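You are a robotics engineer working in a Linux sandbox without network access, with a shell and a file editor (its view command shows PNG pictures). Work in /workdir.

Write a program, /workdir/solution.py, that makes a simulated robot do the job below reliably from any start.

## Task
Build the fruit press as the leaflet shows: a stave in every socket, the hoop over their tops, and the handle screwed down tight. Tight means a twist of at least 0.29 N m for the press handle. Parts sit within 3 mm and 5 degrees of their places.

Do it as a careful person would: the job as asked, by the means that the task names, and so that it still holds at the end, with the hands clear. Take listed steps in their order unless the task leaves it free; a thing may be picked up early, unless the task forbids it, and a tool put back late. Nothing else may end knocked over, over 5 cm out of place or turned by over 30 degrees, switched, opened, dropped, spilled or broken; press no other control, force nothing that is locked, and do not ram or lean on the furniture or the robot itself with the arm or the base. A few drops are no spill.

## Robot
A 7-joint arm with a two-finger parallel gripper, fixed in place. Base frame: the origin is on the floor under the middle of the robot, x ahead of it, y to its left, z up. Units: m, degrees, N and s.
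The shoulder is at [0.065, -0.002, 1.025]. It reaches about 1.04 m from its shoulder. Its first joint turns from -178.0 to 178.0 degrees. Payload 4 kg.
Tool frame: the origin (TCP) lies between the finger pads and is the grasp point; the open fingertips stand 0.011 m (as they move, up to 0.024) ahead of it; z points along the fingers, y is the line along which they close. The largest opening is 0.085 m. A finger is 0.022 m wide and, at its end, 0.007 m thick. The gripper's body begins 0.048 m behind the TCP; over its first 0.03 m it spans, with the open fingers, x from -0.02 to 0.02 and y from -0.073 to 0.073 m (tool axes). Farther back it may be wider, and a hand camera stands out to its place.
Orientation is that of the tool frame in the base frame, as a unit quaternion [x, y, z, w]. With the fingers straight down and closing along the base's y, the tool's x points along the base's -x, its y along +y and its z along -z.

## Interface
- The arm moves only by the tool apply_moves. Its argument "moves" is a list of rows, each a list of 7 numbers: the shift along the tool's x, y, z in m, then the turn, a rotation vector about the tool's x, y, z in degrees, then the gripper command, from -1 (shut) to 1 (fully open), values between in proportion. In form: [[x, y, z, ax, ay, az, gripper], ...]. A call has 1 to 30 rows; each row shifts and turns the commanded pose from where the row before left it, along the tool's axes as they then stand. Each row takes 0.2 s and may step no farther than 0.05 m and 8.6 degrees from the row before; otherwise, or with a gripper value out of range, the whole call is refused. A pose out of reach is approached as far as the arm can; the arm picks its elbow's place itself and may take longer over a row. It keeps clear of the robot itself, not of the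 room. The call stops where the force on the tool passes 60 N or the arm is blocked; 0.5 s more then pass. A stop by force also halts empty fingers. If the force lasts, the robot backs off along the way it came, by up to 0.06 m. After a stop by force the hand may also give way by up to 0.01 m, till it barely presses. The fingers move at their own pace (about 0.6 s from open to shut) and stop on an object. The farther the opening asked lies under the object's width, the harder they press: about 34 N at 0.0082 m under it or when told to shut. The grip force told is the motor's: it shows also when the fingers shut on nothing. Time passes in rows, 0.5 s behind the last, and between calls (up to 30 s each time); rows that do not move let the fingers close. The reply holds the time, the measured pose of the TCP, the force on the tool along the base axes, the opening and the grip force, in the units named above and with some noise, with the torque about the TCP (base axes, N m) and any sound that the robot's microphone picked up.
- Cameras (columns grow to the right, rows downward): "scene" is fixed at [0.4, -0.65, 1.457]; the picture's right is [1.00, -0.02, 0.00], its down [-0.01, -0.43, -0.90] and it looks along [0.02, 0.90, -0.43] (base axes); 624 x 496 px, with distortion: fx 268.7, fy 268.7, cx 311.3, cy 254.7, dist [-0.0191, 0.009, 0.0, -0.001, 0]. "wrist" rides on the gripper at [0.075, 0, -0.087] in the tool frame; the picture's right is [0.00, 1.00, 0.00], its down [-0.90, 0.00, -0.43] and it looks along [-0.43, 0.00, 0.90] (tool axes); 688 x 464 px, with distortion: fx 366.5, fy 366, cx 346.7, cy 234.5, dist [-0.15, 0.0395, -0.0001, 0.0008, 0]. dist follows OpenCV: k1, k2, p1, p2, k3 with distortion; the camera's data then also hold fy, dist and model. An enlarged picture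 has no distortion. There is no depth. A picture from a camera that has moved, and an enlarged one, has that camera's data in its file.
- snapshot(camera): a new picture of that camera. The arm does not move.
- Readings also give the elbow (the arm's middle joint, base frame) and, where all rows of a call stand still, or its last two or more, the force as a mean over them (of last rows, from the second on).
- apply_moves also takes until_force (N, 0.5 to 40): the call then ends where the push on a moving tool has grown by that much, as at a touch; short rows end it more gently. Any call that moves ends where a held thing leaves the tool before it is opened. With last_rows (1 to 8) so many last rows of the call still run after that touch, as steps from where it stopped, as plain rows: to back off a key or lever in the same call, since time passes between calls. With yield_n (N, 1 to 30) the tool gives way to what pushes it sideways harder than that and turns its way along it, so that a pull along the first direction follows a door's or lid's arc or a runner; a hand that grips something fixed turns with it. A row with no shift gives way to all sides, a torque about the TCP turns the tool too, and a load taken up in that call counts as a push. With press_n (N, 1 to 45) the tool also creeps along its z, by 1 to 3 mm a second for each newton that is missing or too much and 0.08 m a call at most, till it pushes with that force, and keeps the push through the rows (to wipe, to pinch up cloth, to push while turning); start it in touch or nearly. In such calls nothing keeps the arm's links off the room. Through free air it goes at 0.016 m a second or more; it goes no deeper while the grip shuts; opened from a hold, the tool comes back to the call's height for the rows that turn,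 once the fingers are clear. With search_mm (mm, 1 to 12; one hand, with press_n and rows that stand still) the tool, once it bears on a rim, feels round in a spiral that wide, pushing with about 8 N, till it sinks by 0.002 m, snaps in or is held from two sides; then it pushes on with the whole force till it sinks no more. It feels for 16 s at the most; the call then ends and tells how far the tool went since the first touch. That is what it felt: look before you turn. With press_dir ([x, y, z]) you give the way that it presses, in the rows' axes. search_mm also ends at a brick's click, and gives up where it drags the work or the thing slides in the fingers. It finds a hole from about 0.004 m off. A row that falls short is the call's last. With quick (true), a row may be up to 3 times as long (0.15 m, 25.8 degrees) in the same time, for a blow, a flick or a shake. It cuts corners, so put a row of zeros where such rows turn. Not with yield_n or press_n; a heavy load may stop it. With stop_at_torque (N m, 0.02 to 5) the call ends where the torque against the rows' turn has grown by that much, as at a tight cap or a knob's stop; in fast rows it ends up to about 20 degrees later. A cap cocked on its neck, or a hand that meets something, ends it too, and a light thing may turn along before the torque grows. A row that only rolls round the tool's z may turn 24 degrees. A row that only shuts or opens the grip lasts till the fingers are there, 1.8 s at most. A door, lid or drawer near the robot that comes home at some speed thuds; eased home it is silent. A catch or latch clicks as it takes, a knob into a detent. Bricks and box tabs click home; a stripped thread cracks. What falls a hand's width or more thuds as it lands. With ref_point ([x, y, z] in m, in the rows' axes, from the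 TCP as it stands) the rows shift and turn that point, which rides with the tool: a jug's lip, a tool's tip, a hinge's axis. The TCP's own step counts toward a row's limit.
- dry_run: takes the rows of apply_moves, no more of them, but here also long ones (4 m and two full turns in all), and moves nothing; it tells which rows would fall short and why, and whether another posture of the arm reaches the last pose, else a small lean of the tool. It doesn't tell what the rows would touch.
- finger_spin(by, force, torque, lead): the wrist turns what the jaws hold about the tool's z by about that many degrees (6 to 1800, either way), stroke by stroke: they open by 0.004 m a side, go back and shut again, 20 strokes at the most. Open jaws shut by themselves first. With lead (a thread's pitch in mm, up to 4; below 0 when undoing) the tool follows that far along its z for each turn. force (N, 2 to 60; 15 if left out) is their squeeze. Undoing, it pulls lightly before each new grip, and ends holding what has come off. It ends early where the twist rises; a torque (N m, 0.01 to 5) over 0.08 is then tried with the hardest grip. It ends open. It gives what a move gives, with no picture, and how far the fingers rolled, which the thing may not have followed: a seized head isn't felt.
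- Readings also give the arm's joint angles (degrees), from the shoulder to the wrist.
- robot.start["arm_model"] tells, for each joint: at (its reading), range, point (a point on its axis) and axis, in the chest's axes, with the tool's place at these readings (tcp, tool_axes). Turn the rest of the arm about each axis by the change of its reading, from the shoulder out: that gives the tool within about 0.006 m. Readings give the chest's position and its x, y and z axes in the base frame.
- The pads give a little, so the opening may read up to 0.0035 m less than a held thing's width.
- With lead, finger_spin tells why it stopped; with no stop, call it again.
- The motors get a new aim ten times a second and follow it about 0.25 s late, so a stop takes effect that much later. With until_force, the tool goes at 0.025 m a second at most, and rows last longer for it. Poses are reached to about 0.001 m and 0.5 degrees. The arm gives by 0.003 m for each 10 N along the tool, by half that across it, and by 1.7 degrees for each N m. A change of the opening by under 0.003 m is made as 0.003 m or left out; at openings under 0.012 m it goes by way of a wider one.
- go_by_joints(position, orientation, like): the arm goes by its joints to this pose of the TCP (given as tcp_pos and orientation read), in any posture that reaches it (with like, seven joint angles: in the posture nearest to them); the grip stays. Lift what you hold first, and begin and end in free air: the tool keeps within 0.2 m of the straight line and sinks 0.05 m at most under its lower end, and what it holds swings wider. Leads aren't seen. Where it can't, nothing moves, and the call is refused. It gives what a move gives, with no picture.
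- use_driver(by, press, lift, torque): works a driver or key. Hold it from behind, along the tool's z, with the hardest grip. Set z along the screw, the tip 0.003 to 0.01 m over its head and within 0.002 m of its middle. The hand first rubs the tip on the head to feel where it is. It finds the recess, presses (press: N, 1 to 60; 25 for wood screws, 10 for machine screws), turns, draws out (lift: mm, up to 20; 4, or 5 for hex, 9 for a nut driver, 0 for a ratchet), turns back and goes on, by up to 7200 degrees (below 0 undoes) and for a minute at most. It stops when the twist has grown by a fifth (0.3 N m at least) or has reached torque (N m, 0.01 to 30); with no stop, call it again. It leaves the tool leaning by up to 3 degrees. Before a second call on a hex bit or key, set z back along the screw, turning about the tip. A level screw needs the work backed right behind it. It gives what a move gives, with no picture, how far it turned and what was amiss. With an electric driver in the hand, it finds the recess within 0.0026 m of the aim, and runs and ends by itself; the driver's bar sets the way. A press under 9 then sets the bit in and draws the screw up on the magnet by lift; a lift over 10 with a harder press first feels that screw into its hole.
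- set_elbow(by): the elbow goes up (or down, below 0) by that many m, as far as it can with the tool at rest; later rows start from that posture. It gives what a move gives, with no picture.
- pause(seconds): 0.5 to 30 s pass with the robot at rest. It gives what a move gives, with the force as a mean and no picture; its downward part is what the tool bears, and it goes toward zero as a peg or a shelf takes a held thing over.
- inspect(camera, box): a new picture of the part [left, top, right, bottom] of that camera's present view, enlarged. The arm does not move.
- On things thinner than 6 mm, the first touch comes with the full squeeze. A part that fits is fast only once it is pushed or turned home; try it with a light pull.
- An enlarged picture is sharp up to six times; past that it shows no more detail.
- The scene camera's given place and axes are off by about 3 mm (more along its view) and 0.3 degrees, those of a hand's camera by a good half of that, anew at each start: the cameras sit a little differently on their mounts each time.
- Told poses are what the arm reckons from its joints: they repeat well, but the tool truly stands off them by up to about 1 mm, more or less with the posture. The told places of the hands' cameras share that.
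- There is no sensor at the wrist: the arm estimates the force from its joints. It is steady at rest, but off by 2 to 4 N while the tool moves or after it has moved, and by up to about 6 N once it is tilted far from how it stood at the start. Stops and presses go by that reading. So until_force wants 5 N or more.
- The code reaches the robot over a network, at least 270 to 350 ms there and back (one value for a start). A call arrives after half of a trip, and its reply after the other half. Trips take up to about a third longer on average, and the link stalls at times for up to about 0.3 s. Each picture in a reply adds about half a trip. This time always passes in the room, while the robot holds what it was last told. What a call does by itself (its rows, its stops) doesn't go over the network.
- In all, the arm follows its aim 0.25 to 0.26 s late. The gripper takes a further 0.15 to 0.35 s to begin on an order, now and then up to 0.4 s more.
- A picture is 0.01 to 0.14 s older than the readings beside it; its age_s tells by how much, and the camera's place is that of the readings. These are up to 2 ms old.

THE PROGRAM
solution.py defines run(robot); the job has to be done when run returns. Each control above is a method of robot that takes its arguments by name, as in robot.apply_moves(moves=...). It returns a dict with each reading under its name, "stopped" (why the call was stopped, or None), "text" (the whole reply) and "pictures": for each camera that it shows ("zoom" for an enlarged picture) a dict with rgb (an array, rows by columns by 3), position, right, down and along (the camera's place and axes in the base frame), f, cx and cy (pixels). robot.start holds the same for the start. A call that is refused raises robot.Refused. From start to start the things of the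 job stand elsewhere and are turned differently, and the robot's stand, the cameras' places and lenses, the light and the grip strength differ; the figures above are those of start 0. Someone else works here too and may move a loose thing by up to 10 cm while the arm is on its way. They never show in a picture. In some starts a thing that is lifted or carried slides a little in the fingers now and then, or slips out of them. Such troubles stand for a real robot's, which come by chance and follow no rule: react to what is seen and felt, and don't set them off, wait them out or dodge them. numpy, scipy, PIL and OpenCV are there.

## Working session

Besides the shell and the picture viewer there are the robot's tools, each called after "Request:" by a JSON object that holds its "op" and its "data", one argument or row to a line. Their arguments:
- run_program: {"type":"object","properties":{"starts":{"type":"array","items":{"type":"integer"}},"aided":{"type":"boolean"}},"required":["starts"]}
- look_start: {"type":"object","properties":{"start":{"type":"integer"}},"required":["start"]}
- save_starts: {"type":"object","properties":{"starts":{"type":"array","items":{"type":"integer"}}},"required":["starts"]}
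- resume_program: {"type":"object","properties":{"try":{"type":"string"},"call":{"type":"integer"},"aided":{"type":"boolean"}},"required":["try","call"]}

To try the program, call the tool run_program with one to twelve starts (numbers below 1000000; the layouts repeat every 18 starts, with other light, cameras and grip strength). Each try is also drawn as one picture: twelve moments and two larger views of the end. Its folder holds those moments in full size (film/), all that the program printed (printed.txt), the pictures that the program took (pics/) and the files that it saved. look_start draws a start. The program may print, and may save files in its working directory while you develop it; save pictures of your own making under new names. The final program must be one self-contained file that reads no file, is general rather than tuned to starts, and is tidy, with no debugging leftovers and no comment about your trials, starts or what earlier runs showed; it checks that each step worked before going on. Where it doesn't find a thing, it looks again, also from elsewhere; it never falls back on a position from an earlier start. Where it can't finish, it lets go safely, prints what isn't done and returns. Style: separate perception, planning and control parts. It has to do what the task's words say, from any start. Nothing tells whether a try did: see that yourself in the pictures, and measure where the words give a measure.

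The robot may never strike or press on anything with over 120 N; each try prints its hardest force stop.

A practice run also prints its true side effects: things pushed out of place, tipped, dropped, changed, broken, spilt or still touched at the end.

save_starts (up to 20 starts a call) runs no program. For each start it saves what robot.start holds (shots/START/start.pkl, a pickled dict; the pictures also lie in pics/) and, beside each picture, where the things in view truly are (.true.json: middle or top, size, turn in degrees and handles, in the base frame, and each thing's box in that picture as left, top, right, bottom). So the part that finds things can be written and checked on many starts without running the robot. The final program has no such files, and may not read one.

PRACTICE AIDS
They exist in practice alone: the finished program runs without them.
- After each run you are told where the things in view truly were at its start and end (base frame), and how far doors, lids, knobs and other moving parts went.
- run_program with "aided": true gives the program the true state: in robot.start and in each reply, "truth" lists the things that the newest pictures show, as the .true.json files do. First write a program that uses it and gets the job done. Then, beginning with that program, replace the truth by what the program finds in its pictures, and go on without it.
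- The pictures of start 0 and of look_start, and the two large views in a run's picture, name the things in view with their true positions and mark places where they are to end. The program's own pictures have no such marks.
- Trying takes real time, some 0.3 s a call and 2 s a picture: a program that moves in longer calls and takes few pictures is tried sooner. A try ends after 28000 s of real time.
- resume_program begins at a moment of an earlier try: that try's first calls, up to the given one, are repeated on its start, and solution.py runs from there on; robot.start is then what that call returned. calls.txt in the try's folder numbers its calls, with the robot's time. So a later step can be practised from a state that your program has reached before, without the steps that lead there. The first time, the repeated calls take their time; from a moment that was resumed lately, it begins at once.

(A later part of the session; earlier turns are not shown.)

View /workdir/pics/ov_scene0.png

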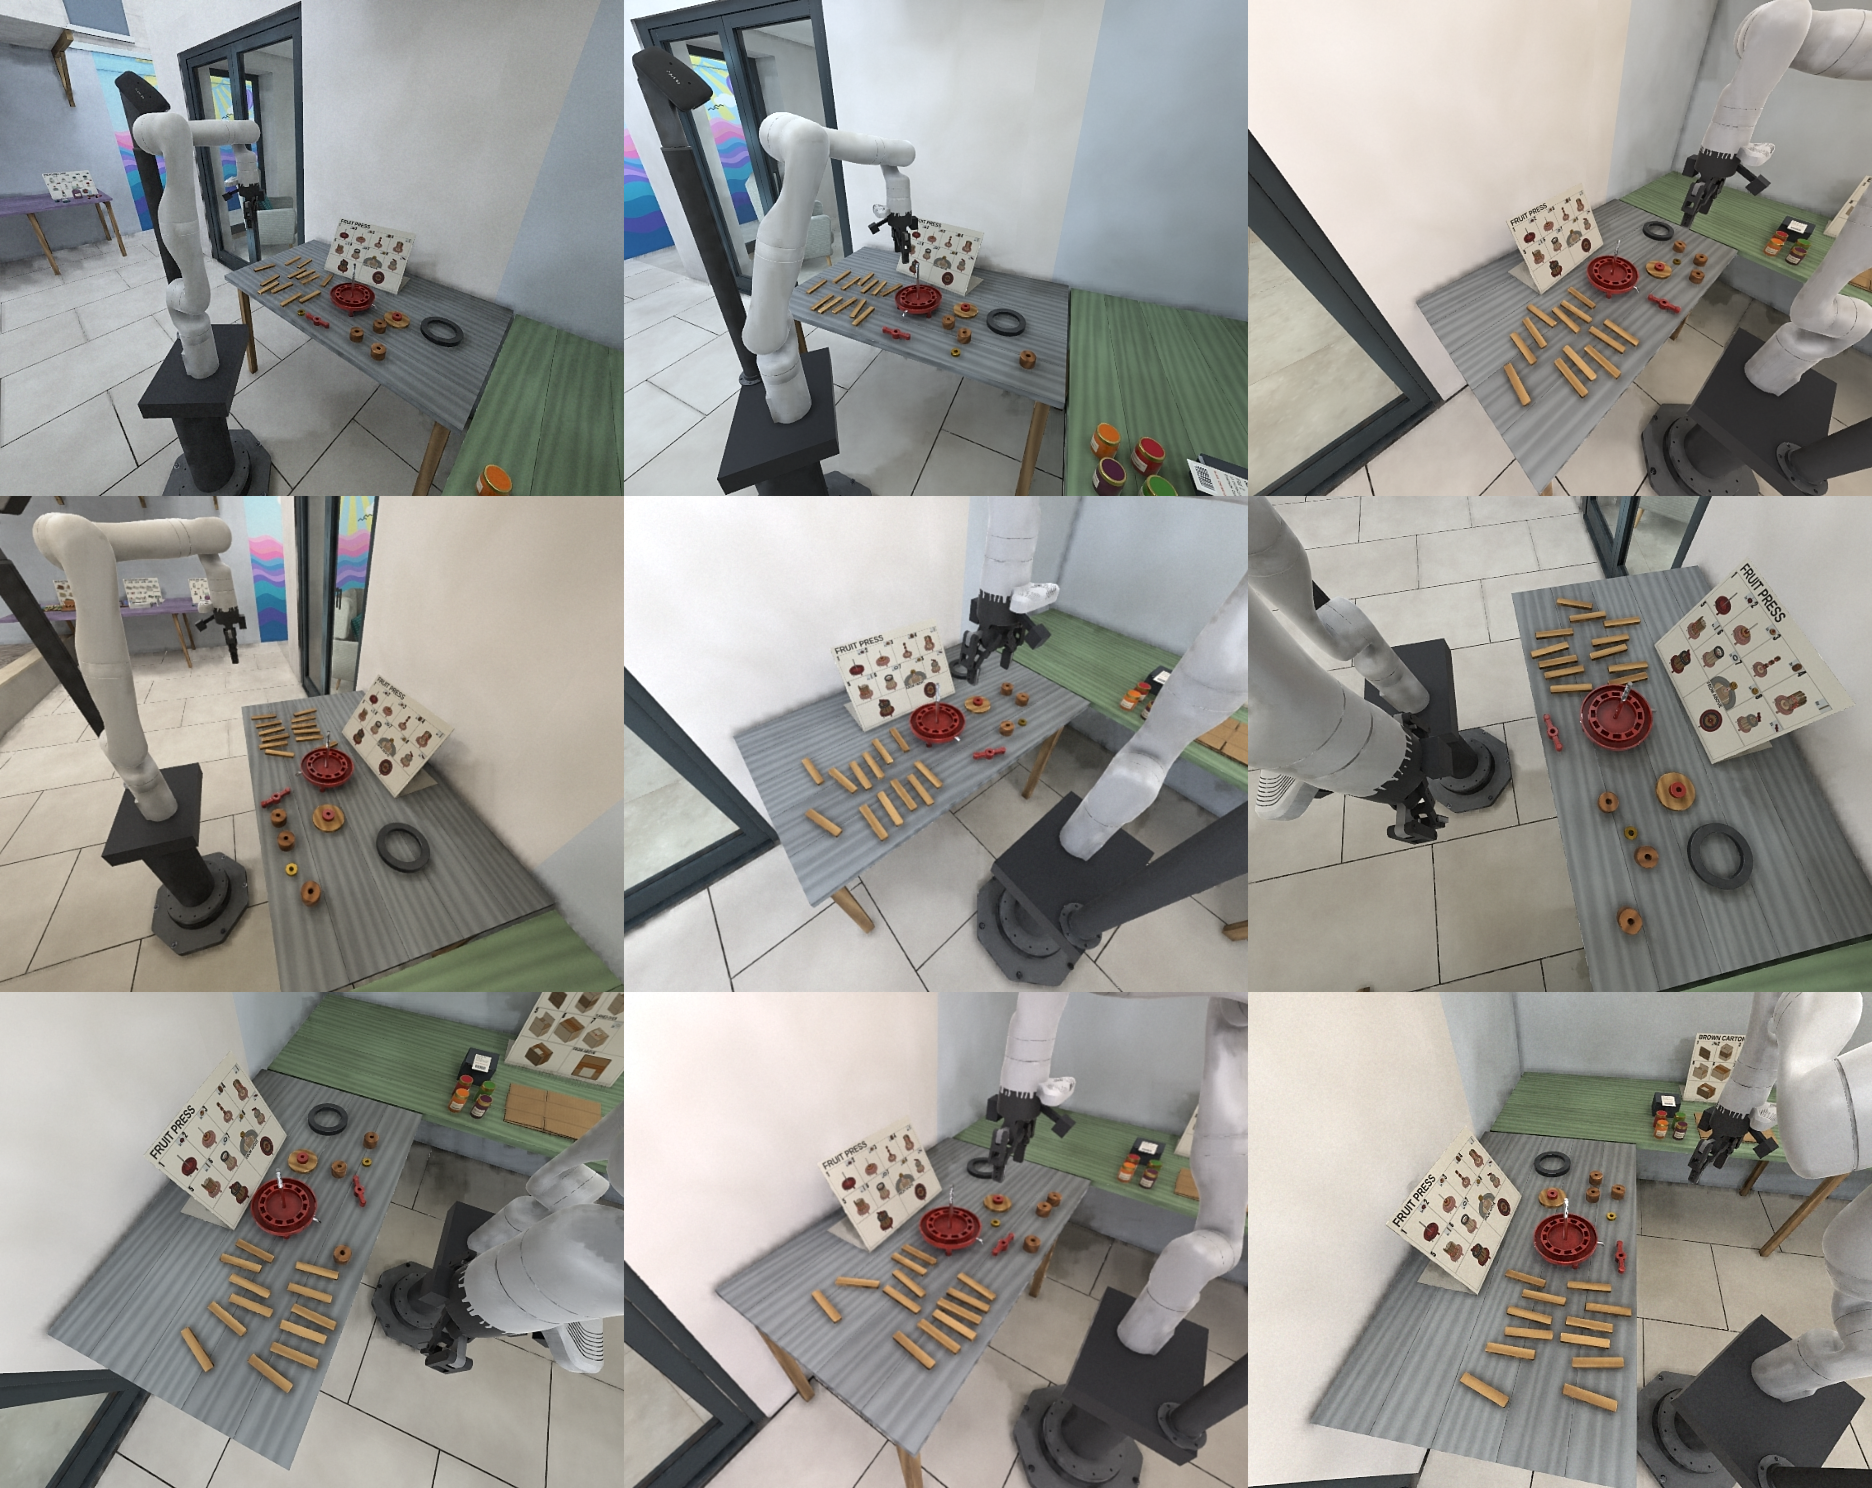

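View /workdir/pics/ov_wrist0.png

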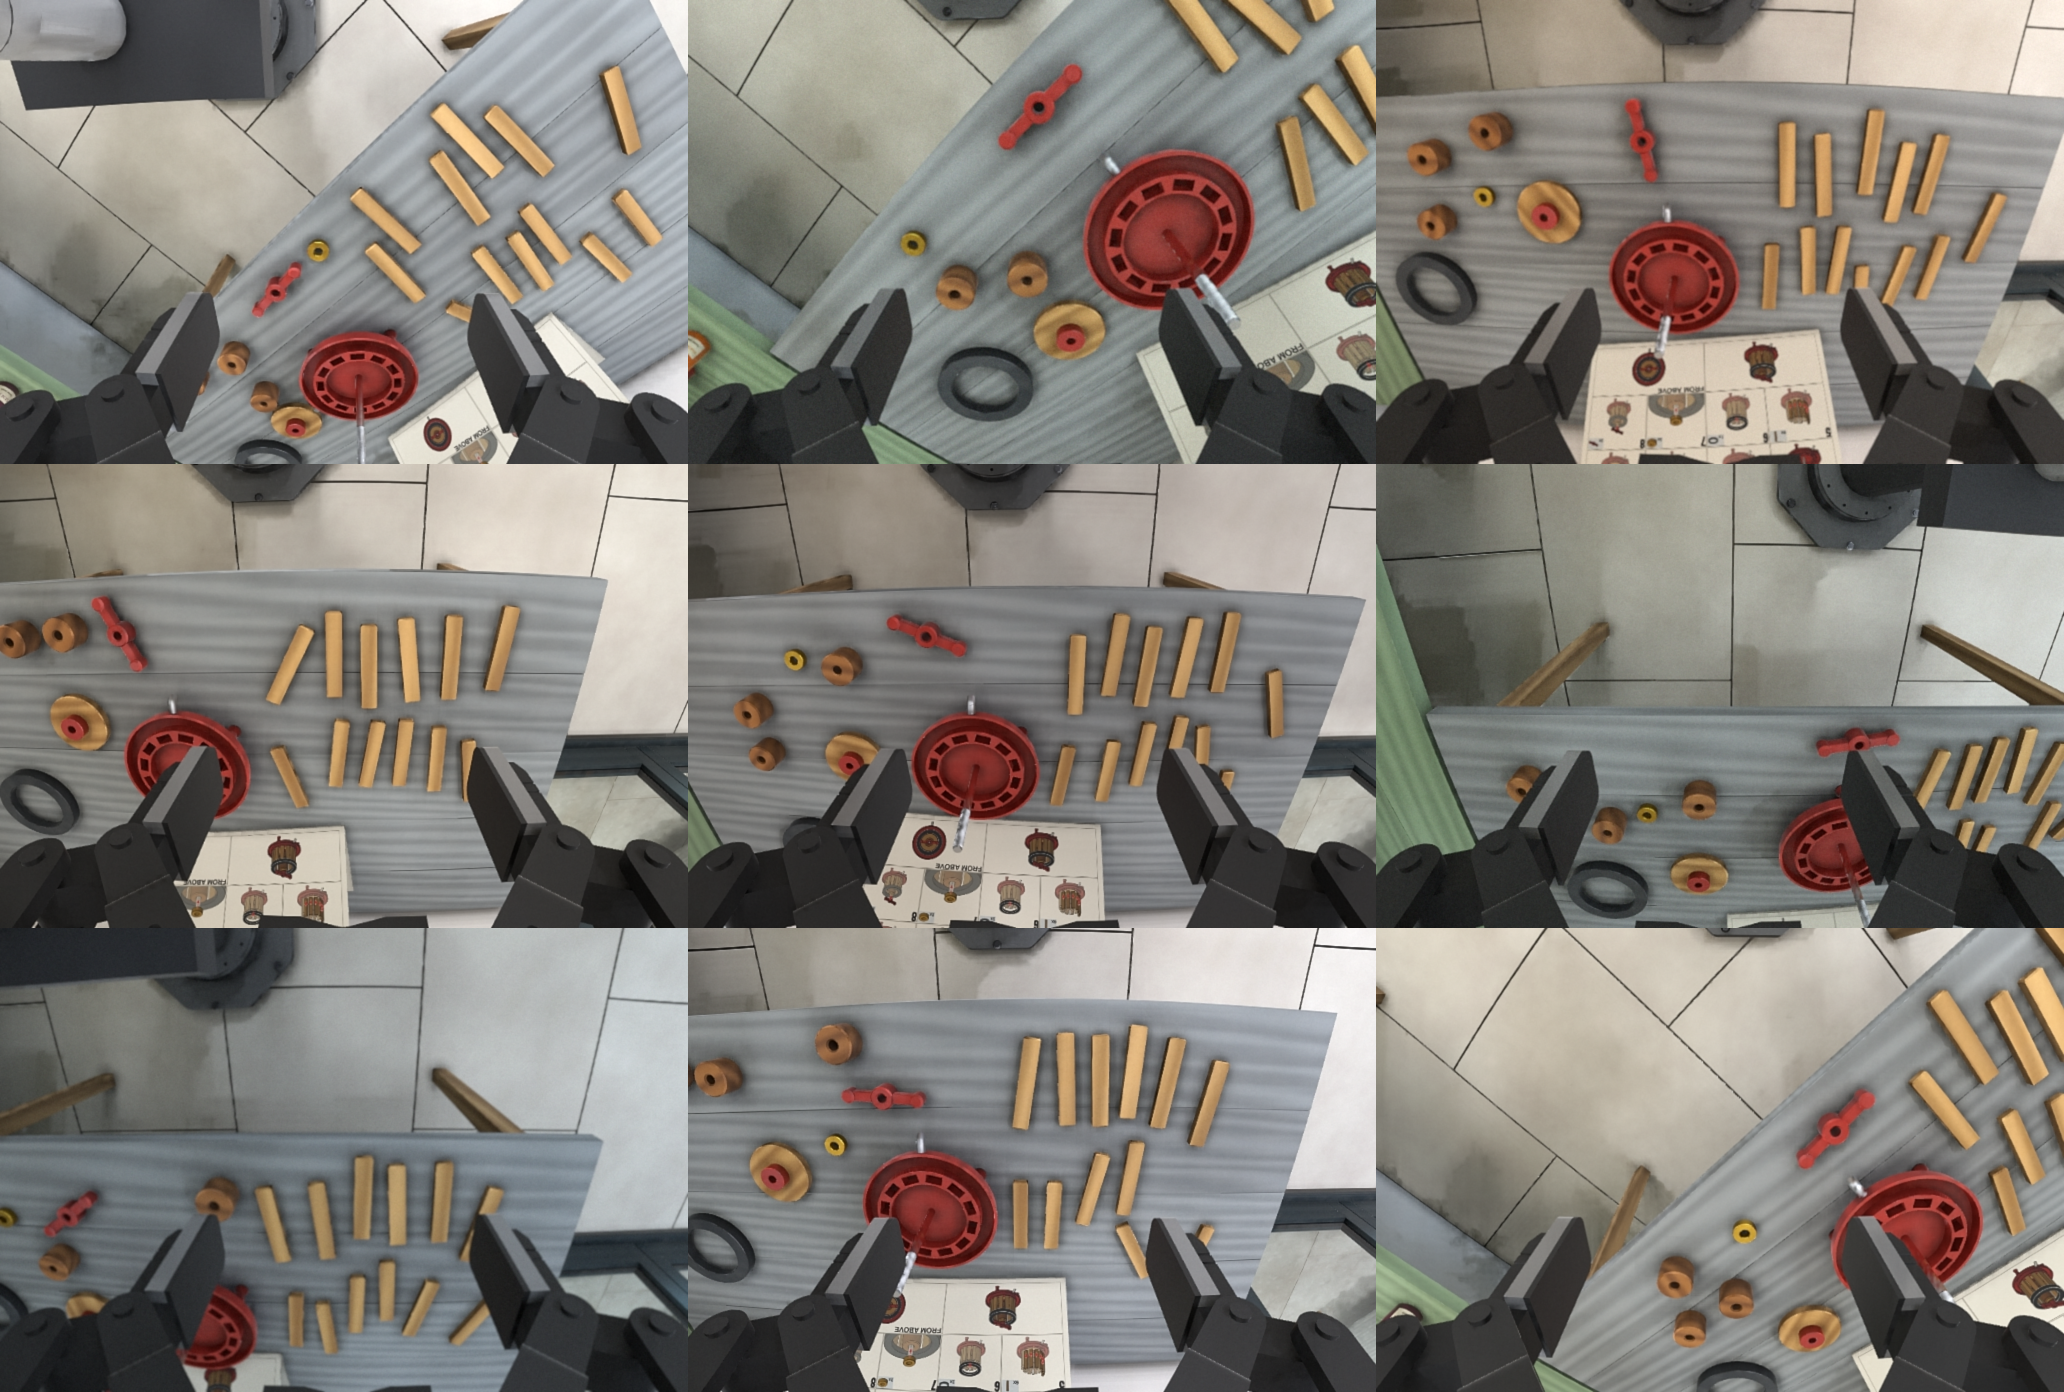

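```bash
mkdir -p /workdir/dev && cd /workdir && cat > dev/base.py <<'EOF'
import numpy as np, cv2, pickle
from scipy.spatial.transform import Rotation as Rot

def unit(v):
    v=np.asarray(v,float); return v/np.linalg.norm(v)
def down(yaw=0.0, pitch=0.0):
    return Rot.from_euler('z',yaw,degrees=True).as_matrix() @ Rot.from_euler('y',-pitch,degrees=True).as_matrix() @ np.diag([-1.,1,-1])
class Arm:
    def __init__(s, robot):
        s.r=robot; s.last=robot.start; s.g=1.0; s.n=0
    @property
    def p(s): return np.array(s.last['tcp_pos'])
    @property
    def R(s): return Rot.from_quat(s.last['orientation']).as_matrix()
    def rows(s,p,R,step=0.045,turn=8.0):
        p0,R0=s.p,s.R
        rv=Rot.from_matrix(R0.T@R).as_rotvec(degrees=True)
        n=max(1,int(np.ceil(max(np.linalg.norm(p-p0)/step,np.linalg.norm(rv)/turn))))
        out=[]
        for i in range(n):
            Ri=R0@Rot.from_rotvec(rv*i/n,degrees=True).as_matrix()
            out.append([*map(float,Ri.T@(p-p0)/n),*map(float,rv/n),s.g])
        return out
    def go(s,p,R=None,step=0.045,**kw):
        R=s.R if R is None else R
        rows=s.rows(np.array(p,float),R,step)
        for i in range(0,len(rows),30):
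            s.last=s.r.apply_moves(moves=rows[i:i+30],**kw)
            if s.last['stopped']: print('STOP',s.last['stopped']); break
        return s.last
    def grip(s,w):
        s.g=float(np.clip(w/0.085*2-1,-1,1))
        s.last=s.r.apply_moves(moves=[[0,0,0,0,0,0,s.g]])
        return s.last
    def save(s,name,pic):
        cv2.imwrite(name+'.png',pic['rgb'][...,::-1]); pickle.dump(dict(pic,tcp=s.p,R=s.R,gap=s.last['finger_gap']),open(name+'.pkl','wb'))
    def snap(s,name,cam='wrist'):
        r=s.r.snapshot(camera=cam); s.save(name,r['pictures'][cam]); return r['pictures'][cam]
    def zoom(s,name,box,cam='wrist'):
        r=s.r.inspect(camera=cam,box=[int(b) for b in box]); s.save(name,r['pictures']['zoom']); return r['pictures']['zoom']
def project(pic,P):
    P=np.atleast_2d(P)-pic['position']
    x=P@pic['right']/(P@pic['along']); y=P@pic['down']/(P@pic['along'])
    if pic.get('dist') is not None:
        k1,k2,p1,p2,k3=pic['dist']; r2=x*x+y*y; f=1+k1*r2+k2*r2**2+k3*r2**3
        x,y=x*f+2*p1*x*y+p2*(r2+2*x*x), y*f+p1*(r2+2*y*y)+2*p2*x*y
    return np.stack([pic['cx']+pic['f']*x,pic['cy']+pic.get('fy',pic['f'])*y],-1)
def boxat(pic,P,r):
    c=project(pic,P)[0]; h=pic['f']*r/((np.array(P)-pic['position'])@pic['along'])
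    H,W=pic['rgb'].shape[:2]
    return [max(0,c[0]-h),max(0,c[1]-h),min(W,c[0]+h),min(H,c[1]+h)]
def lookat(P,dist,yaw=0,pitch=0,v=-0.15):
    R=down(yaw,pitch)
    d=unit(R@(np.array([-0.43,0,0.9])+v*np.array([-0.9,0,-0.43])))
    return np.array(P)-d*dist-R@np.array([0.075,0,-0.087]),R
EOF
cat > dev/e1.py <<'EOF'
def run(robot):
    a=Arm(robot)
    print(robot.start.get('truth'))
    r=a.go([0.5,0.04,1.1],down(0,25))
    print(r['text']); print(r.keys(), r['pictures'].keys())
    pic=a.snap('leaf')
    for i,(x,y) in enumerate([(150,100),(340,100),(150,250),(340,250)]):
        pass
    r=a.go([0.6,0.06,1.0],down(0,45))
    pic=a.snap('leaf2')
    for i,(x,y) in enumerate([(100,0),(330,0),(100,150),(330,150)]):
        z=a.zoom(f'leafz{i}',[x,y,x+260,y+175])
    print({k:v for k,v in z.items() if k!='rgb'},z['rgb'].shape)
    P=[0.626,0.024,0.78]
    a.go(*lookat(P,0.36,0,-15))
    pic=a.snap('pan'); a.zoom('panz',boxat(pic,P,0.11))
    print(a.last.get('truth'))
    a.go(*lookat([0.626,0.024,0.84],0.36,0,50))
    pic=a.snap('panside'); a.zoom('pansidez',boxat(pic,[0.626,0.024,0.84],0.12)); a.zoom('spindle',boxat(pic,[0.626,0.024,0.92],0.04))
    a.go([0.45,-0.1,1.05],down())
    a.go([0.5,-0.3,1.05],down())
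    pic=a.snap('right')
    print(a.last.get('truth'))
EOF
cat dev/base.py dev/e1.py > solution.py
```

```text
(no output)
```

Request:
{"op": "run_program", "data": {
  "starts": [4],
  "aided": true
}}

```text
start 4: the program ran to its end; ended at 22 s after 18 calls; force stops 0; side effects: none; picture: runs/003_start4/film.png
truly, at the start (base frame, m): fruit press pan middle [0.614, 0.024, 0.843], turned -90.0 degrees; pressing plate middle [0.637, -0.193, 0.755], turned -103.0 degrees; pressing block middle [0.464, -0.169, 0.758], turned -100.0 degrees; pressing block middle [0.539, -0.347, 0.758], turned 173.0 degrees; pressing block middle [0.625, -0.352, 0.758], turned 137.0 degrees; thrust collar middle [0.456, -0.252, 0.746], turned -62.0 degrees; oak stave middle [0.486, 0.178, 0.746], turned -90.0 degrees; oak stave middle [0.455, 0.232, 0.746], turned -95.0 degrees; oak stave middle [0.473, 0.282, 0.746], turned -93.0 degrees; oak stave middle [0.458, 0.339, 0.746], turned -94.0 degrees; oak stave middle [0.449, 0.398, 0.746], turned -91.0 degrees; oak stave middle [0.535, 0.508, 0.746], turned -71.0 degrees; oak stave middle [0.671, 0.163, 0.746], turned -98.0 degrees; oak stave middle [0.662, 0.239, 0.746], turned -95.0 degrees; oak stave middle [0.628, 0.294, 0.746], turned -94.0 degrees; oak stave middle [0.617, 0.347, 0.746], turned -93.0 degrees
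truly, at the end (base frame, m): fruit press pan middle [0.614, 0.024, 0.843], turned -90.0 degrees; pressing plate middle [0.637, -0.193, 0.755], turned -103.0 degrees; pressing block middle [0.464, -0.169, 0.758], turned -100.0 degrees; pressing block middle [0.539, -0.347, 0.758], turned 173.0 degrees; pressing block middle [0.625, -0.352, 0.758], turned 137.0 degrees; thrust collar middle [0.456, -0.252, 0.746], turned -62.0 degrees; oak stave middle [0.486, 0.178, 0.746], turned -90.0 degrees; oak stave middle [0.455, 0.232, 0.746], turned -95.0 degrees; oak stave middle [0.473, 0.282, 0.746], turned -93.0 degrees; oak stave middle [0.458, 0.339, 0.746], turned -94.0 degrees; oak stave middle [0.449, 0.398, 0.746], turned -91.0 degrees; oak stave middle [0.535, 0.508, 0.746], turned -71.0 degrees; oak stave middle [0.671, 0.163, 0.746], turned -98.0 degrees; oak stave middle [0.662, 0.239, 0.746], turned -95.0 degrees; oak stave middle [0.628, 0.294, 0.746], turned -94.0 degrees; oak stave middle [0.617, 0.347, 0.746], turned -93.0 degrees
5], 'yaw': -94.0, 'tilt': 90, 'foot_top_z': [0.74, 0.752]}, {'name': 'oak stave', 'centre': [0.617, 0.347, 0.746], 'size': [0.022, 0.012, 0.125], 'yaw': -93.0, 'tilt': 90, 'foot_top_z': [0.74, 0.752]}]
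[{'name': 'fruit press pan', 'centre': [0.614, 0.024, 0.843], 'size': [0.198, 0.222, 0.207], 'yaw': -90.0, 'tilt': 0, 'foot_top_z': [0.74, 0.947]}, {'name': 'pressing plate', 'centre': [0.637, -0.193, 0.755], 'size': [0.102, 0.099, 0.03], 'yaw': -103.0, 'tilt': 0, 'foot_top_z': [0.74, 0.77]}, {'name': 'pressing block', 'centre': [0.464, -0.169, 0.758], 'size': [0.05, 0.048, 0.036], 'yaw': -100.0, 'tilt': 0, 'foot_top_z': [0.74, 0.776]}, {'name': 'pressing block', 'centre': [0.539, -0.347, 0.758], 'size': [0.05, 0.048, 0.036], 'yaw': 173.0, 'tilt': 0, 'foot_top_z': [0.74, 0.776]}, {'name': 'pressing block', 'centre': [0.625, -0.352, 0.758], 'size': [0.05, 0.048, 0.036], 'yaw': 137.0, 'tilt': 0, 'foot_top_z': [0.74, 0.776]}, {'name': 'thrust collar', 'centre': [0.456, -0.252, 0.746], 'size': [0.032, 0.03, 0.012], 'yaw': -62.0, 'tilt': 0, 'foot_top_z': [0.74, 0.752]}, {'name': 'oak stave', 'centre': [0.486, 0.178, 0.746], 'size': [0.022, 0.012, 0.125], 'yaw': -90.0, 'tilt': 90, 'foot_top_z': [0.74, 0.752]}, {'name': 'oak stave', 'centre': [0.455, 0.232, 0.746], 'size': [0.022, 0.012, 0.125], 'yaw': -95.0, 'tilt': 90, 'foot_top_z': [0.74, 0.752]}, {'name': 'oak stave', 'centre': [0.473, 0.282, 0.746], 'size': [0.022, 0.012, 0.125], 'yaw': -93.0, 'tilt': 90, 'foot_top_z': [0.74, 0.752]}, {'name': 'oak stave', 'centre': [0.458, 0.339, 0.746], 'size': [0.022, 0.012, 0.125], 'yaw': -94.0, 'tilt': 90, 'foot_top_z': [0.74, 0.752]}, {'name': 'oak stave', 'centre': [0.449, 0.398, 0.746], 'size': [0.022, 0.012, 0.125], 'yaw': -91.0, 'tilt': 90, 'foot_top_z': [0.74, 0.752]}, {'name': 'oak stave', 'centre': [0.535, 0.508, 0.746], 'size': [0.022, 0.012, 0.125], 'yaw': -71.0, 'tilt': 90, 'foot_top_z': [0.74, 0.752]}, {'name': 'oak stave', 'centre': [0.671, 0.163, 0.746], 'size': [0.022,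 0.012, 0.125], 'yaw': -98.0, 'tilt': 90, 'foot_top_z': [0.74, 0.752]}, {'name': 'oak stave', 'centre': [0.662, 0.239, 0.746], 'size': [0.022, 0.012, 0.125], 'yaw': -95.0, 'tilt': 90, 'foot_top_z': [0.74, 0.752]}, {'name': 'oak stave', 'centre': [0.628, 0.294, 0.746], 'size': [0.022, 0.012, 0.125], 'yaw': -94.0, 'tilt': 90, 'foot_top_z': [0.74, 0.752]}, {'name': 'oak stave', 'centre': [0.617, 0.347, 0.746], 'size': [0.022, 0.012, 0.125], 'yaw': -93.0, 'tilt': 90, 'foot_top_z': [0.74, 0.752]}]
```

```bash
cd /workdir; ls -R runs/003_start4 | head -90 | tr '\n' ' '; cut -c1-400 runs/003_start4/printed.txt; cut -c1-200 runs/003_start4/calls.txt; cd runs/003_start4; python3 -c "
import cv2,numpy as np
ims=[cv2.imread(f'leafz{i}.png') for i in range(4)]
print(ims[0].shape)
cv2.imwrite('/workdir/pics/leaf.png',np.vstack([np.hstack(ims[:2]),np.hstack(ims[2:])])[::-1,::-1])
"
```

```text
runs/003_start4: calls.txt film film.png leaf.pkl leaf.png leaf2.pkl leaf2.png leafz0.pkl leafz0.png leafz1.pkl leafz1.png leafz2.pkl leafz2.png leafz3.pkl leafz3.png pan.pkl pan.png panside.pkl panside.png pansidez.pkl pansidez.png panz.pkl panz.png pics printed.txt right.pkl right.png solution.py spindle.pkl spindle.png  runs/003_start4/film: 00_0s.png 01_0s.png 02_5s.png 03_5s.png 04_10s.png 05_10s.png 06_16s.png 07_16s.png 08_22s.png 09_22s.png 10_22s.png 11_22s.png  runs/003_start4/pics: 000_scene.json 000_scene.png 000_wrist.json 000_wrist.png 002_wrist.json 002_wrist.png 004_wrist.json 004_wrist.png 005_zoom.json 005_zoom.png 006_zoom.json 006_zoom.png 008_zoom.json 008_zoom.png 009_zoom.json 009_zoom.png 011_wrist.json 011_wrist.png 013_zoom.json 013_zoom.png 015_wrist.json 015_wrist.png 016_zoom.json 016_zoom.png 017_zoom.json 017_zoom.png 022_wrist.json 022_wrist.png [{'name': 'fruit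 press pan', 'centre': [0.614, 0.024, 0.843], 'size': [0.198, 0.222, 0.207], 'yaw': -90.0, 'tilt': 0, 'foot_top_z': [0.74, 0.947]}, {'name': 'pressing plate', 'centre': [0.637, -0.193, 0.755], 'size': [0.102, 0.099, 0.03], 'yaw': -103.0, 'tilt': 0, 'foot_top_z': [0.74, 0.77]}, {'name': 'pressing block', 'centre': [0.464, -0.169, 0.758], 'size': [0.05, 0.048, 0.036], 'yaw': -100.0, 
time_s: 1.5
tcp_pos: [0.5004, 0.0399, 1.1]
orientation: [0.0, 0.977, 0.002, 0.212]
force: [-1.1, -0.2, -1.0]
moment: [-0.09, -0.14, 0.03]
finger_gap: 0.0852
grasp_force: 0.0
joint angles: [1.0, 1.1, -5.9, 100.7, 3.4, 54.0, 171.8]
elbow: [0.0669, -0.005, 1.4459]
joints allow a turn about the tool's z of: [340.0, 0.0]
chest position: [-0.0, -0.0, 1.0249]
chest axes: [[1.0, 0.0, 0.0], [0.0, 1.0, 0.0], [0.0, 0.0, 1.0]]
dict_keys(['stopped', 'text', 'time_s', 'tcp_pos', 'orientation', 'force', 'moment', 'finger_gap', 'grasp_force', 'joint angles', 'elbow', "joints allow a turn about the tool's z of", 'chest position', 'chest axes', 'truth', 'pictures']) dict_keys([])
{'position': array([0.486 , 0.0602, 1.0087]), 'right': array([ 0.001 ,  1.    , -0.0056]), 'down': array([0.3273, 0.005 , 0.9449]), 'along': array([ 0.9449, -0.0028, -0.3273]), 'f': 889.9, 'cx': 46.0, 'cy': 221.1, 'age_s': 0.038} (459, 688, 3)
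[{'name': 'fruit press pan', 'centre': [0.614, 0.024, 0.843], 'size': [0.198, 0.222, 0.207], 'yaw': -90.0, 'tilt': 0, 'foot_top_z': [0.74, 0.947]}, {'name': 'pressing plate', 'centre': [0.637, -0.193, 0.755], 'size': [0.102, 0.099, 0.03], 'yaw': -103.0, 'tilt': 0, 'foot_top_z': [0.74, 0.77]}, {'name': 'pressing block', 'centre': [0.464, -0.169, 0.758], 'size': [0.05, 0.048, 0.036], 'yaw': -100.0, 
[{'name': 'fruit press pan', 'centre': [0.614, 0.024, 0.843], 'size': [0.198, 0.222, 0.207], 'yaw': -90.0, 'tilt': 0, 'foot_top_z': [0.74, 0.947]}, {'name': 'pressing plate', 'centre': [0.637, -0.193, 0.755], 'size': [0.102, 0.099, 0.03], 'yaw': -103.0, 'tilt': 0, 'foot_top_z': [0.74, 0.77]}, {'name': 'pressing block', 'centre': [0.464, -0.169, 0.758], 'size': [0.05, 0.048, 0.036], 'yaw': -100.0, 
1 1.5 s apply_moves
2 1.8 s snapshot
3 4.1 s apply_moves
4 4.3 s snapshot
5 4.8 s inspect
6 5.3 s inspect
7 5.7 s inspect
8 6.2 s inspect
9 10.0 s apply_moves
10 10.3 s snapshot
11 10.8 s inspect
12 14.5 s apply_moves
13 14.8 s snapshot
14 15.2 s inspect
15 15.7 s inspect
16 19.6 s apply_moves
17 21.5 s apply_moves
18 21.8 s snapshot
(459, 688, 3)
```

View /workdir/pics/leaf.png

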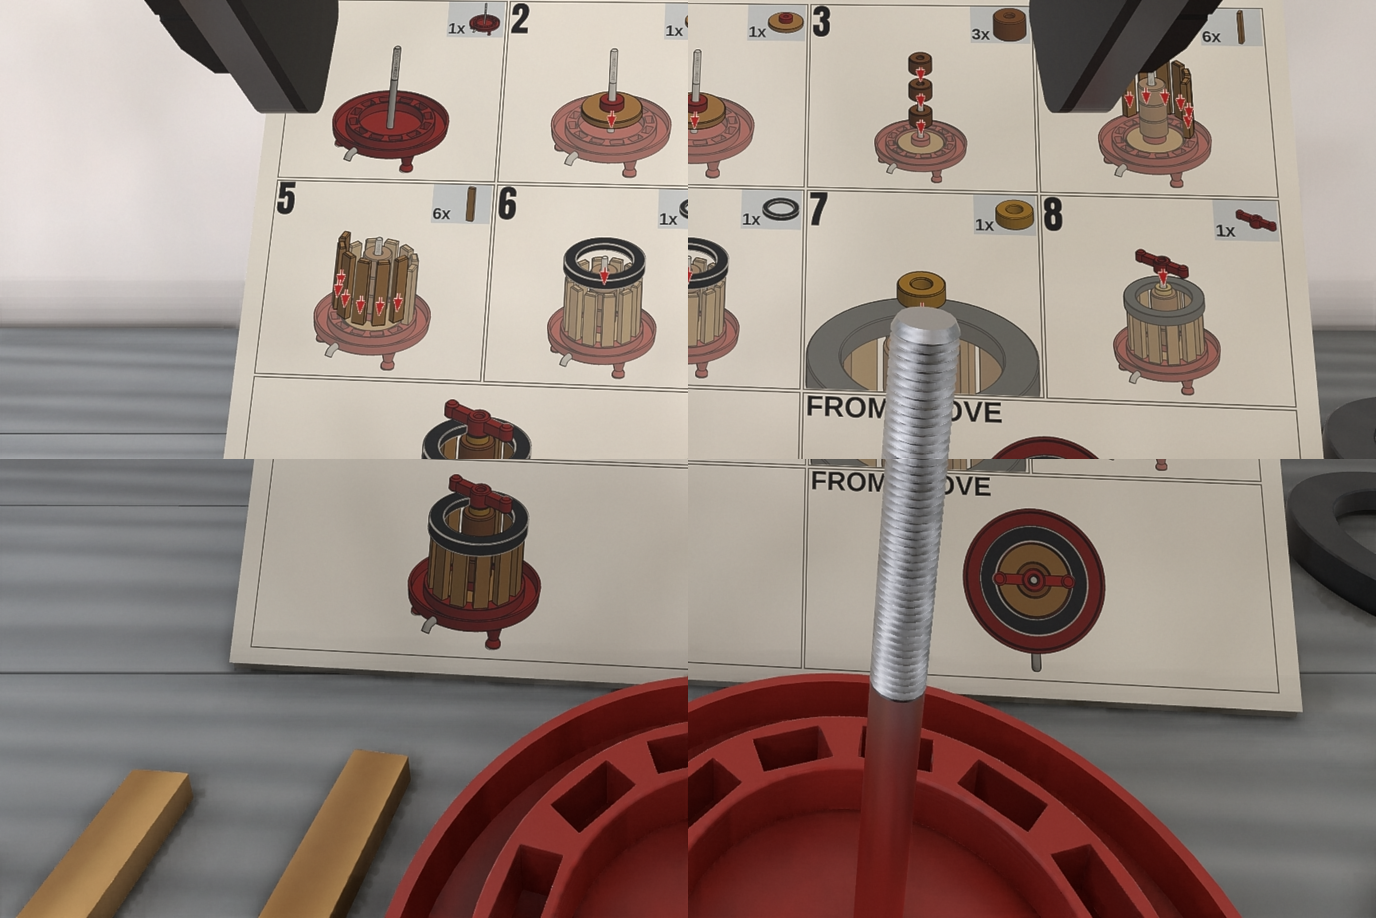

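```bash
cd /workdir; cat > dev/mont.py <<'EOF'
import sys,cv2,numpy as np
out=sys.argv[1]; cols=int(sys.argv[2]); H=int(sys.argv[3])
ims=[]
for f in sys.argv[4:]:
    im=cv2.imread(f); s=H/im.shape[0]; im=cv2.resize(im,(int(im.shape[1]*s),H),interpolation=cv2.INTER_AREA if s<1 else cv2.INTER_CUBIC)
    cv2.putText(im,'/'.join(f.split('/')[-2:])[-34:-4],(3,14),0,0.45,(0,255,255),1); ims.append(im)
rows=[np.hstack(ims[i:i+cols]) for i in range(0,len(ims),cols)]
W=max(r.shape[1] for r in rows)
cv2.imwrite('/workdir/pics/'+out+'.png',np.vstack([np.pad(r,((0,0),(0,W-r.shape[1]),(0,0))) for r in rows]))
EOF
cd runs/003_start4; python3 ../../dev/mont.py m 3 600 panz.png pansidez.png spindle.png right.png leaf.png; python3 -c "
import cv2
for n in ['panz','pansidez','spindle']: print(cv2.imread(n+'.png').shape)"
```

```text
(459, 688, 3)
(459, 688, 3)
(459, 688, 3)
```

View /workdir/pics/m.png

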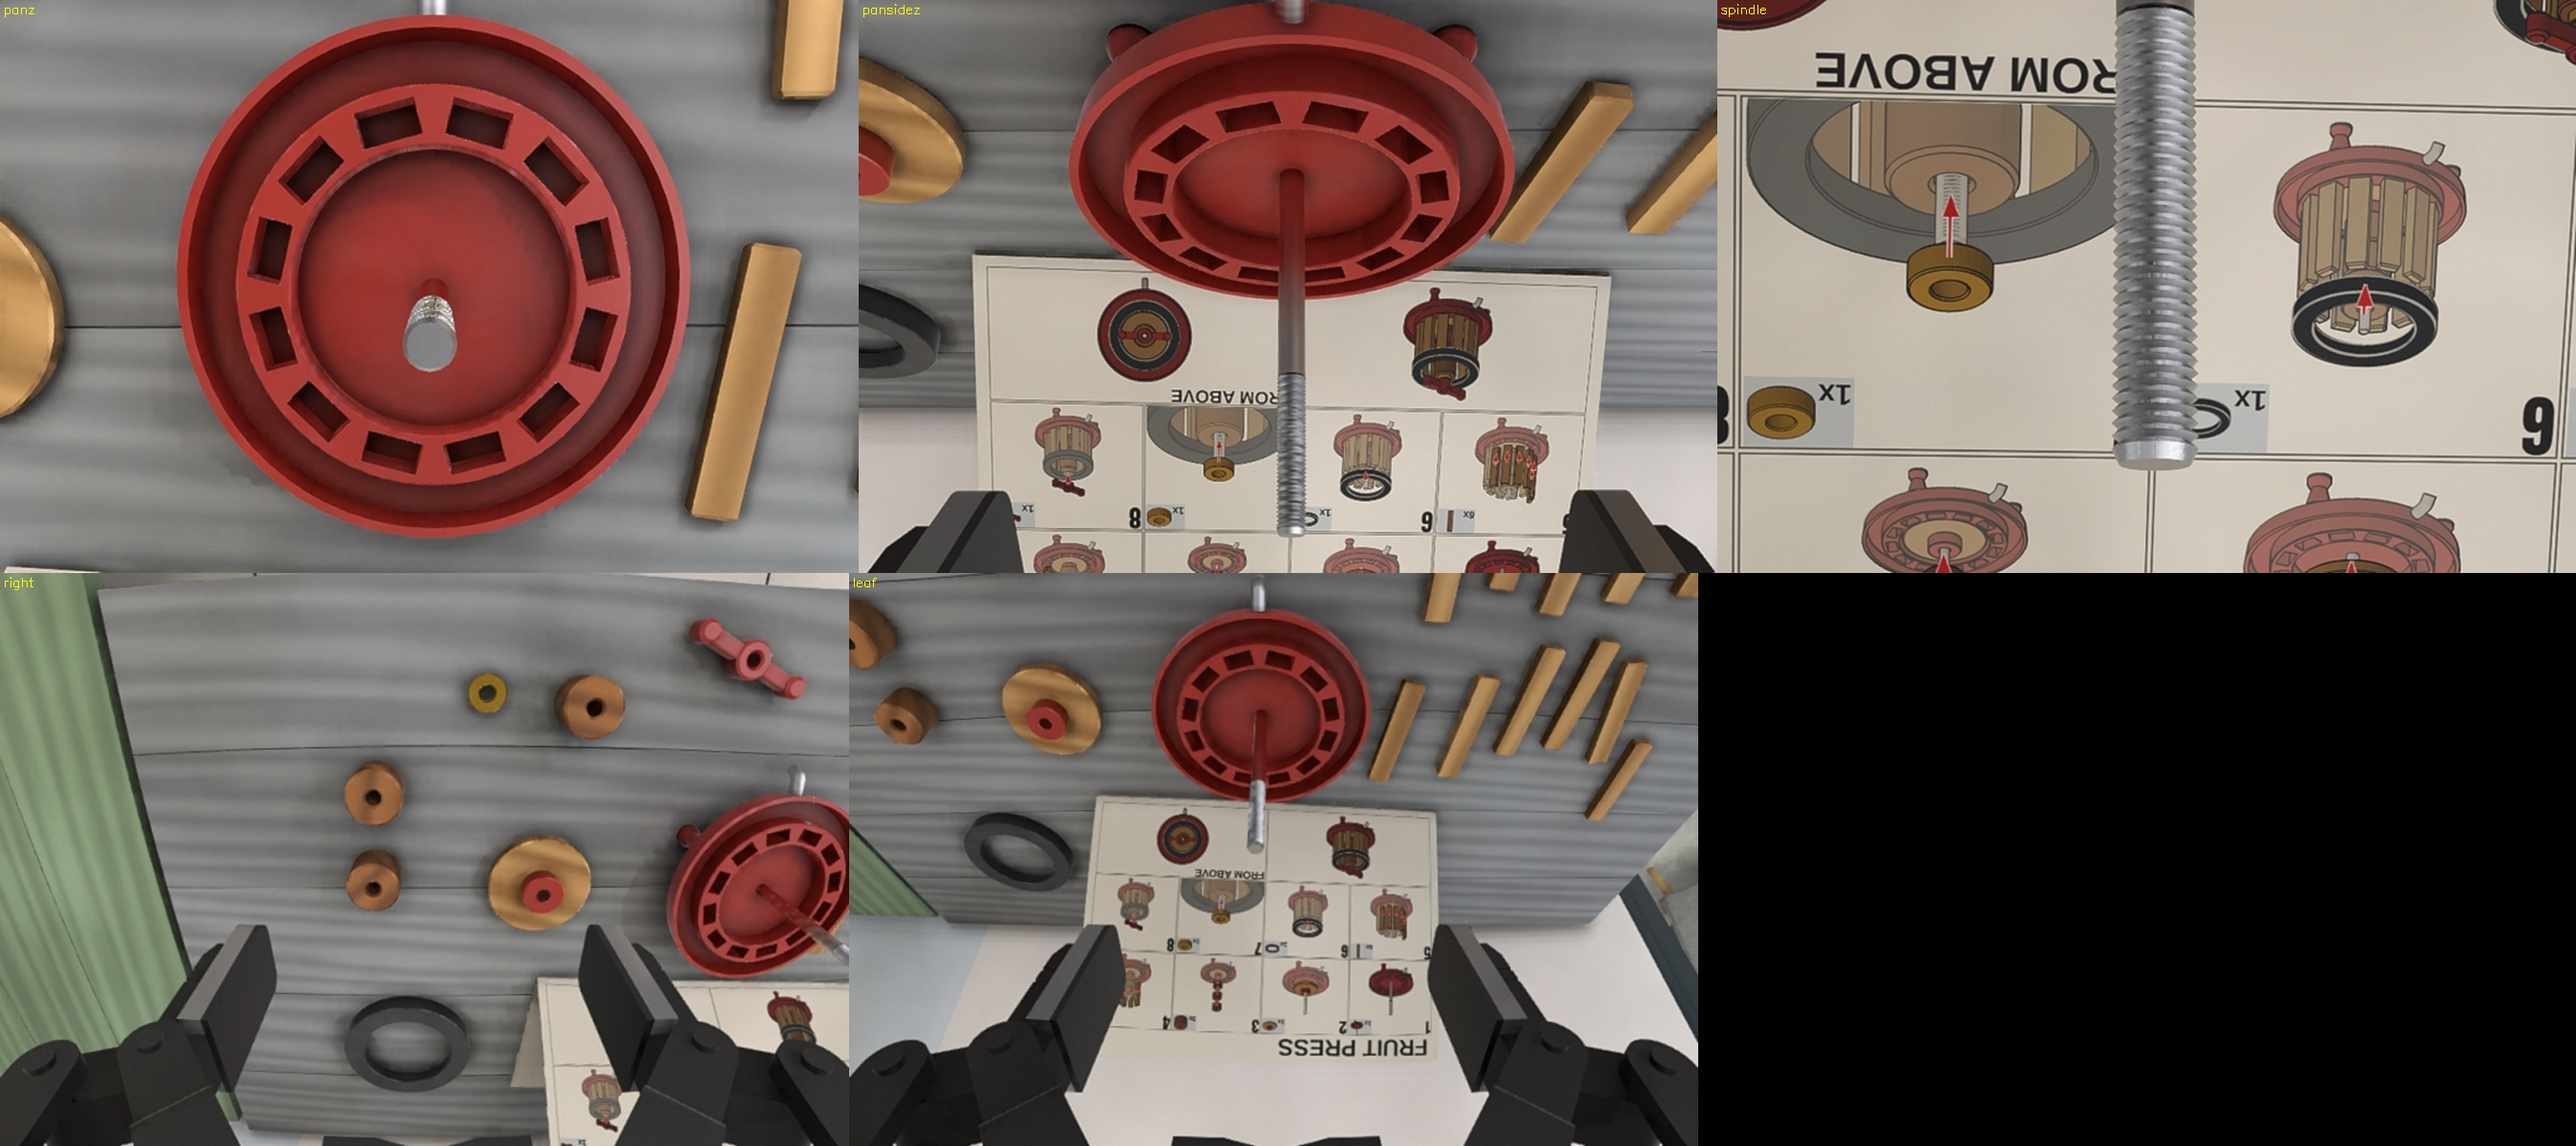

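```bash
cd /workdir; python3 -c "
import pickle,cv2,numpy as np
from scipy.spatial.transform import Rotation as Rot
np.set_printoptions(precision=2,suppress=True)
L=[];R_=[]
for s in range(18):
    d=pickle.load(open(f'shots/{s}/start.pkl','rb')); p=d['pictures']['wrist']
    R=Rot.from_quat(d['orientation']).as_matrix()
    C=R.T@np.stack([p['right'],p['down'],p['along']],1)
    g=cv2.cvtColor(p['rgb'],cv2.COLOR_RGB2GRAY).astype(float)
    def edge(v,o):
        gr=np.abs(np.diff(v)); i=np.argmax(gr); w=gr[max(i-2,0):i+3]; return o+ (w*np.arange(max(i-2,0),max(i-2,0)+len(w))).sum()/w.sum()
    print(s,R.T@(p['position']-d['tcp_pos'])*1000,Rot.from_matrix(C).as_euler('ZXY',degrees=True), p['cx'],p['cy'],p['dist'][0], round(edge(g[275:305,202:212].mean(1),275),1),round(edge(g[275:305,482:492].mean(1),275),1), d['arm_model']['point'][0], np.array(d['arm_model']['tcp'])*1000+np.array(d['chest position'])*1000-np.array(d['tcp_pos'])*1000)
"
cat > dev/e2.py <<'EOF'
def run(robot):
    a=Arm(robot)
    def two(name,P,r,yaw=0,side=35):
        a.go(*lookat(P,0.30,yaw,-15)); pic=a.snap(name); a.zoom(name+'_top',boxat(pic,P,r))
        a.go(*lookat(P,0.30,yaw,side)); pic=a.snap(name+'2'); a.zoom(name+'_side',boxat(pic,P,r))
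    a.go([0.58,0.10,1.02],down(0,40))
    pic=a.snap('leaf2')
    a.go([0.58,-0.05,1.02],down(0,45))
    pic=a.snap('leaf3')
    a.zoom('l0',[250,220,400,320]); a.zoom('l1',[250,140,400,240])
    a.go([0.4,-0.05,1.05],down(0,0))
    two('stave',[0.473,0.282,0.746],0.07)
    a.go([0.35,0.1,1.05],down(0,0))
    two('handle',[0.425,-0.045,0.75],0.055)
    two('collar',[0.456,-0.252,0.746],0.032)
    two('block',[0.539,-0.347,0.758],0.04)
    two('plate',[0.637,-0.193,0.755],0.06)
    two('hoop',[0.84,-0.33,0.75],0.1)
    a.go([0.5,-0.2,1.05],down(0,0))
    a.go([0.4,0.1,1.0],down(0,0))
    pic=a.snap('sc','scene'); a.zoom('hand0',boxat(pic,a.p+[0,0,0.1],0.14),'scene')
    a.go([0.4,0.1,1.0],down(45,0))
    a.zoom('hand1',boxat(pic,a.p+[0,0,0.1],0.14),'scene')
    a.grip(0.02)
    a.go([0.4,0.1,1.0],down(135,0))
    a.zoom('hand2',boxat(pic,a.p+[0,0,0.1],0.14),'scene')
    print(a.last['text'])
    print(robot.dry_run(moves=[[0,0,0,0,0,90,1],[0.6,0,0,0,0,0,1],[0,0.8,0,0,0,0,1]]))
EOF
cat dev/base.py dev/e2.py > solution.py
```

```text
0 [ 75.    1.5 -87.6] [ 90.02 -25.54   0.08] 346.7 234.5 -0.15 292.2 293.2 [0.06, 0.0, -0.1284] [0.  0.2 0.2]
1 [ 75.   -0.8 -87.6] [ 89.89 -25.48  -0.12] 346.7 234.5 -0.15 288.0 278.8 [0.06, 0.0, -0.1284] [0.1 0.1 0.1]
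2 [ 75.   -0.9 -87.8] [ 89.98 -25.37  -0.05] 346.7 234.5 -0.15 288.0 288.1 [0.06, 0.0, -0.1284] [-0.1 -0.4 -0.1]
3 [ 74.3   -0.72 -87.6 ] [ 89.85 -25.33   0.06] 346.7 234.5 -0.15 281.0 282.6 [0.06, 0.0, -0.1284] [ 0.1 -0.3  0.1]
4 [ 75.     1.15 -87.9 ] [ 90.   -25.35  -0.03] 346.7 234.5 -0.15 284.2 284.1 [0.06, 0.0, -0.1284] [ 0.  -0.3  0.1]
5 [ 74.3    0.65 -87.3 ] [ 89.97 -25.56   0.07] 346.7 234.5 -0.15 285.9 277.1 [0.06, 0.0, -0.1284] [-0.3 -0.2 -0.3]
6 [ 74.1  -0.5 -87.8] [ 89.91 -25.48  -0.03] 346.7 234.5 -0.15 286.1 285.9 [0.06, 0.0, -0.1284] [0.1 0.  0.1]
7 [ 75.03  -1.15 -87.95] [ 90.15 -25.51  -0.01] 346.7 234.5 -0.15 288.5 289.6 [0.06, 0.0, -0.1284] [ 0.1 -0.1  0.2]
8 [ 74.7   -1.38 -87.7 ] [ 90.11 -25.49   0.16] 346.7 234.5 -0.15 288.5 287.2 [0.06, 0.0, -0.1284] [ 0.4 -0.2 -0.1]
9 [ 74.1    0.62 -87.6 ] [ 90.04 -25.43   0.07] 346.7 234.5 -0.15 289.2 290.0 [0.06, 0.0, -0.1284] [0.2 0.1 0.1]
10 [ 74.72   1.58 -87.85] [ 89.93 -25.54  -0.1 ] 346.7 234.5 -0.15 288.4 289.9 [0.06, 0.0, -0.1284] [0.  0.  0.2]
11 [ 74.3   -0.82 -87.6 ] [ 89.88 -25.54  -0.08] 346.7 234.5 -0.15 295.4 295.2 [0.06, 0.0, -0.1284] [ 0.   0.4 -0.2]
12 [ 76.2  -0.6 -87.7] [ 90.   -25.55   0.08] 346.7 234.5 -0.15 284.3 285.1 [0.06, 0.0, -0.1284] [-0.2  0.1 -0.1]
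13 [ 74.    1.1 -88.2] [ 89.92 -25.47  -0.01] 346.7 234.5 -0.15 288.1 286.8 [0.06, 0.0, -0.1284] [ 0.1 -0.1  0.1]
14 [ 76.6   -0.42 -87.9 ] [ 89.93 -25.57  -0.03] 346.7 234.5 -0.15 279.0 288.3 [0.06, 0.0, -0.1284] [-0.1 -0.1  0.2]
15 [ 74.2    0.08 -87.6 ] [ 89.93 -25.49  -0.05] 346.7 234.5 -0.15 282.1 283.0 [0.06, 0.0, -0.1284] [ 0.3 -0.1  0. ]
16 [ 75.6   1.  -87.6] [ 89.99 -25.52  -0.05] 346.7 234.5 -0.15 287.4 288.0 [0.06, 0.0, -0.1284] [ 0.1 -0.1  0.1]
17 [ 74.1  -0.7 -87.5] [ 89.97 -25.58  -0.02] 346.7 234.5 -0.15 278.5 278.9 [0.06, 0.0, -0.1284] [ 0.1 -0.5 -0.1]
```

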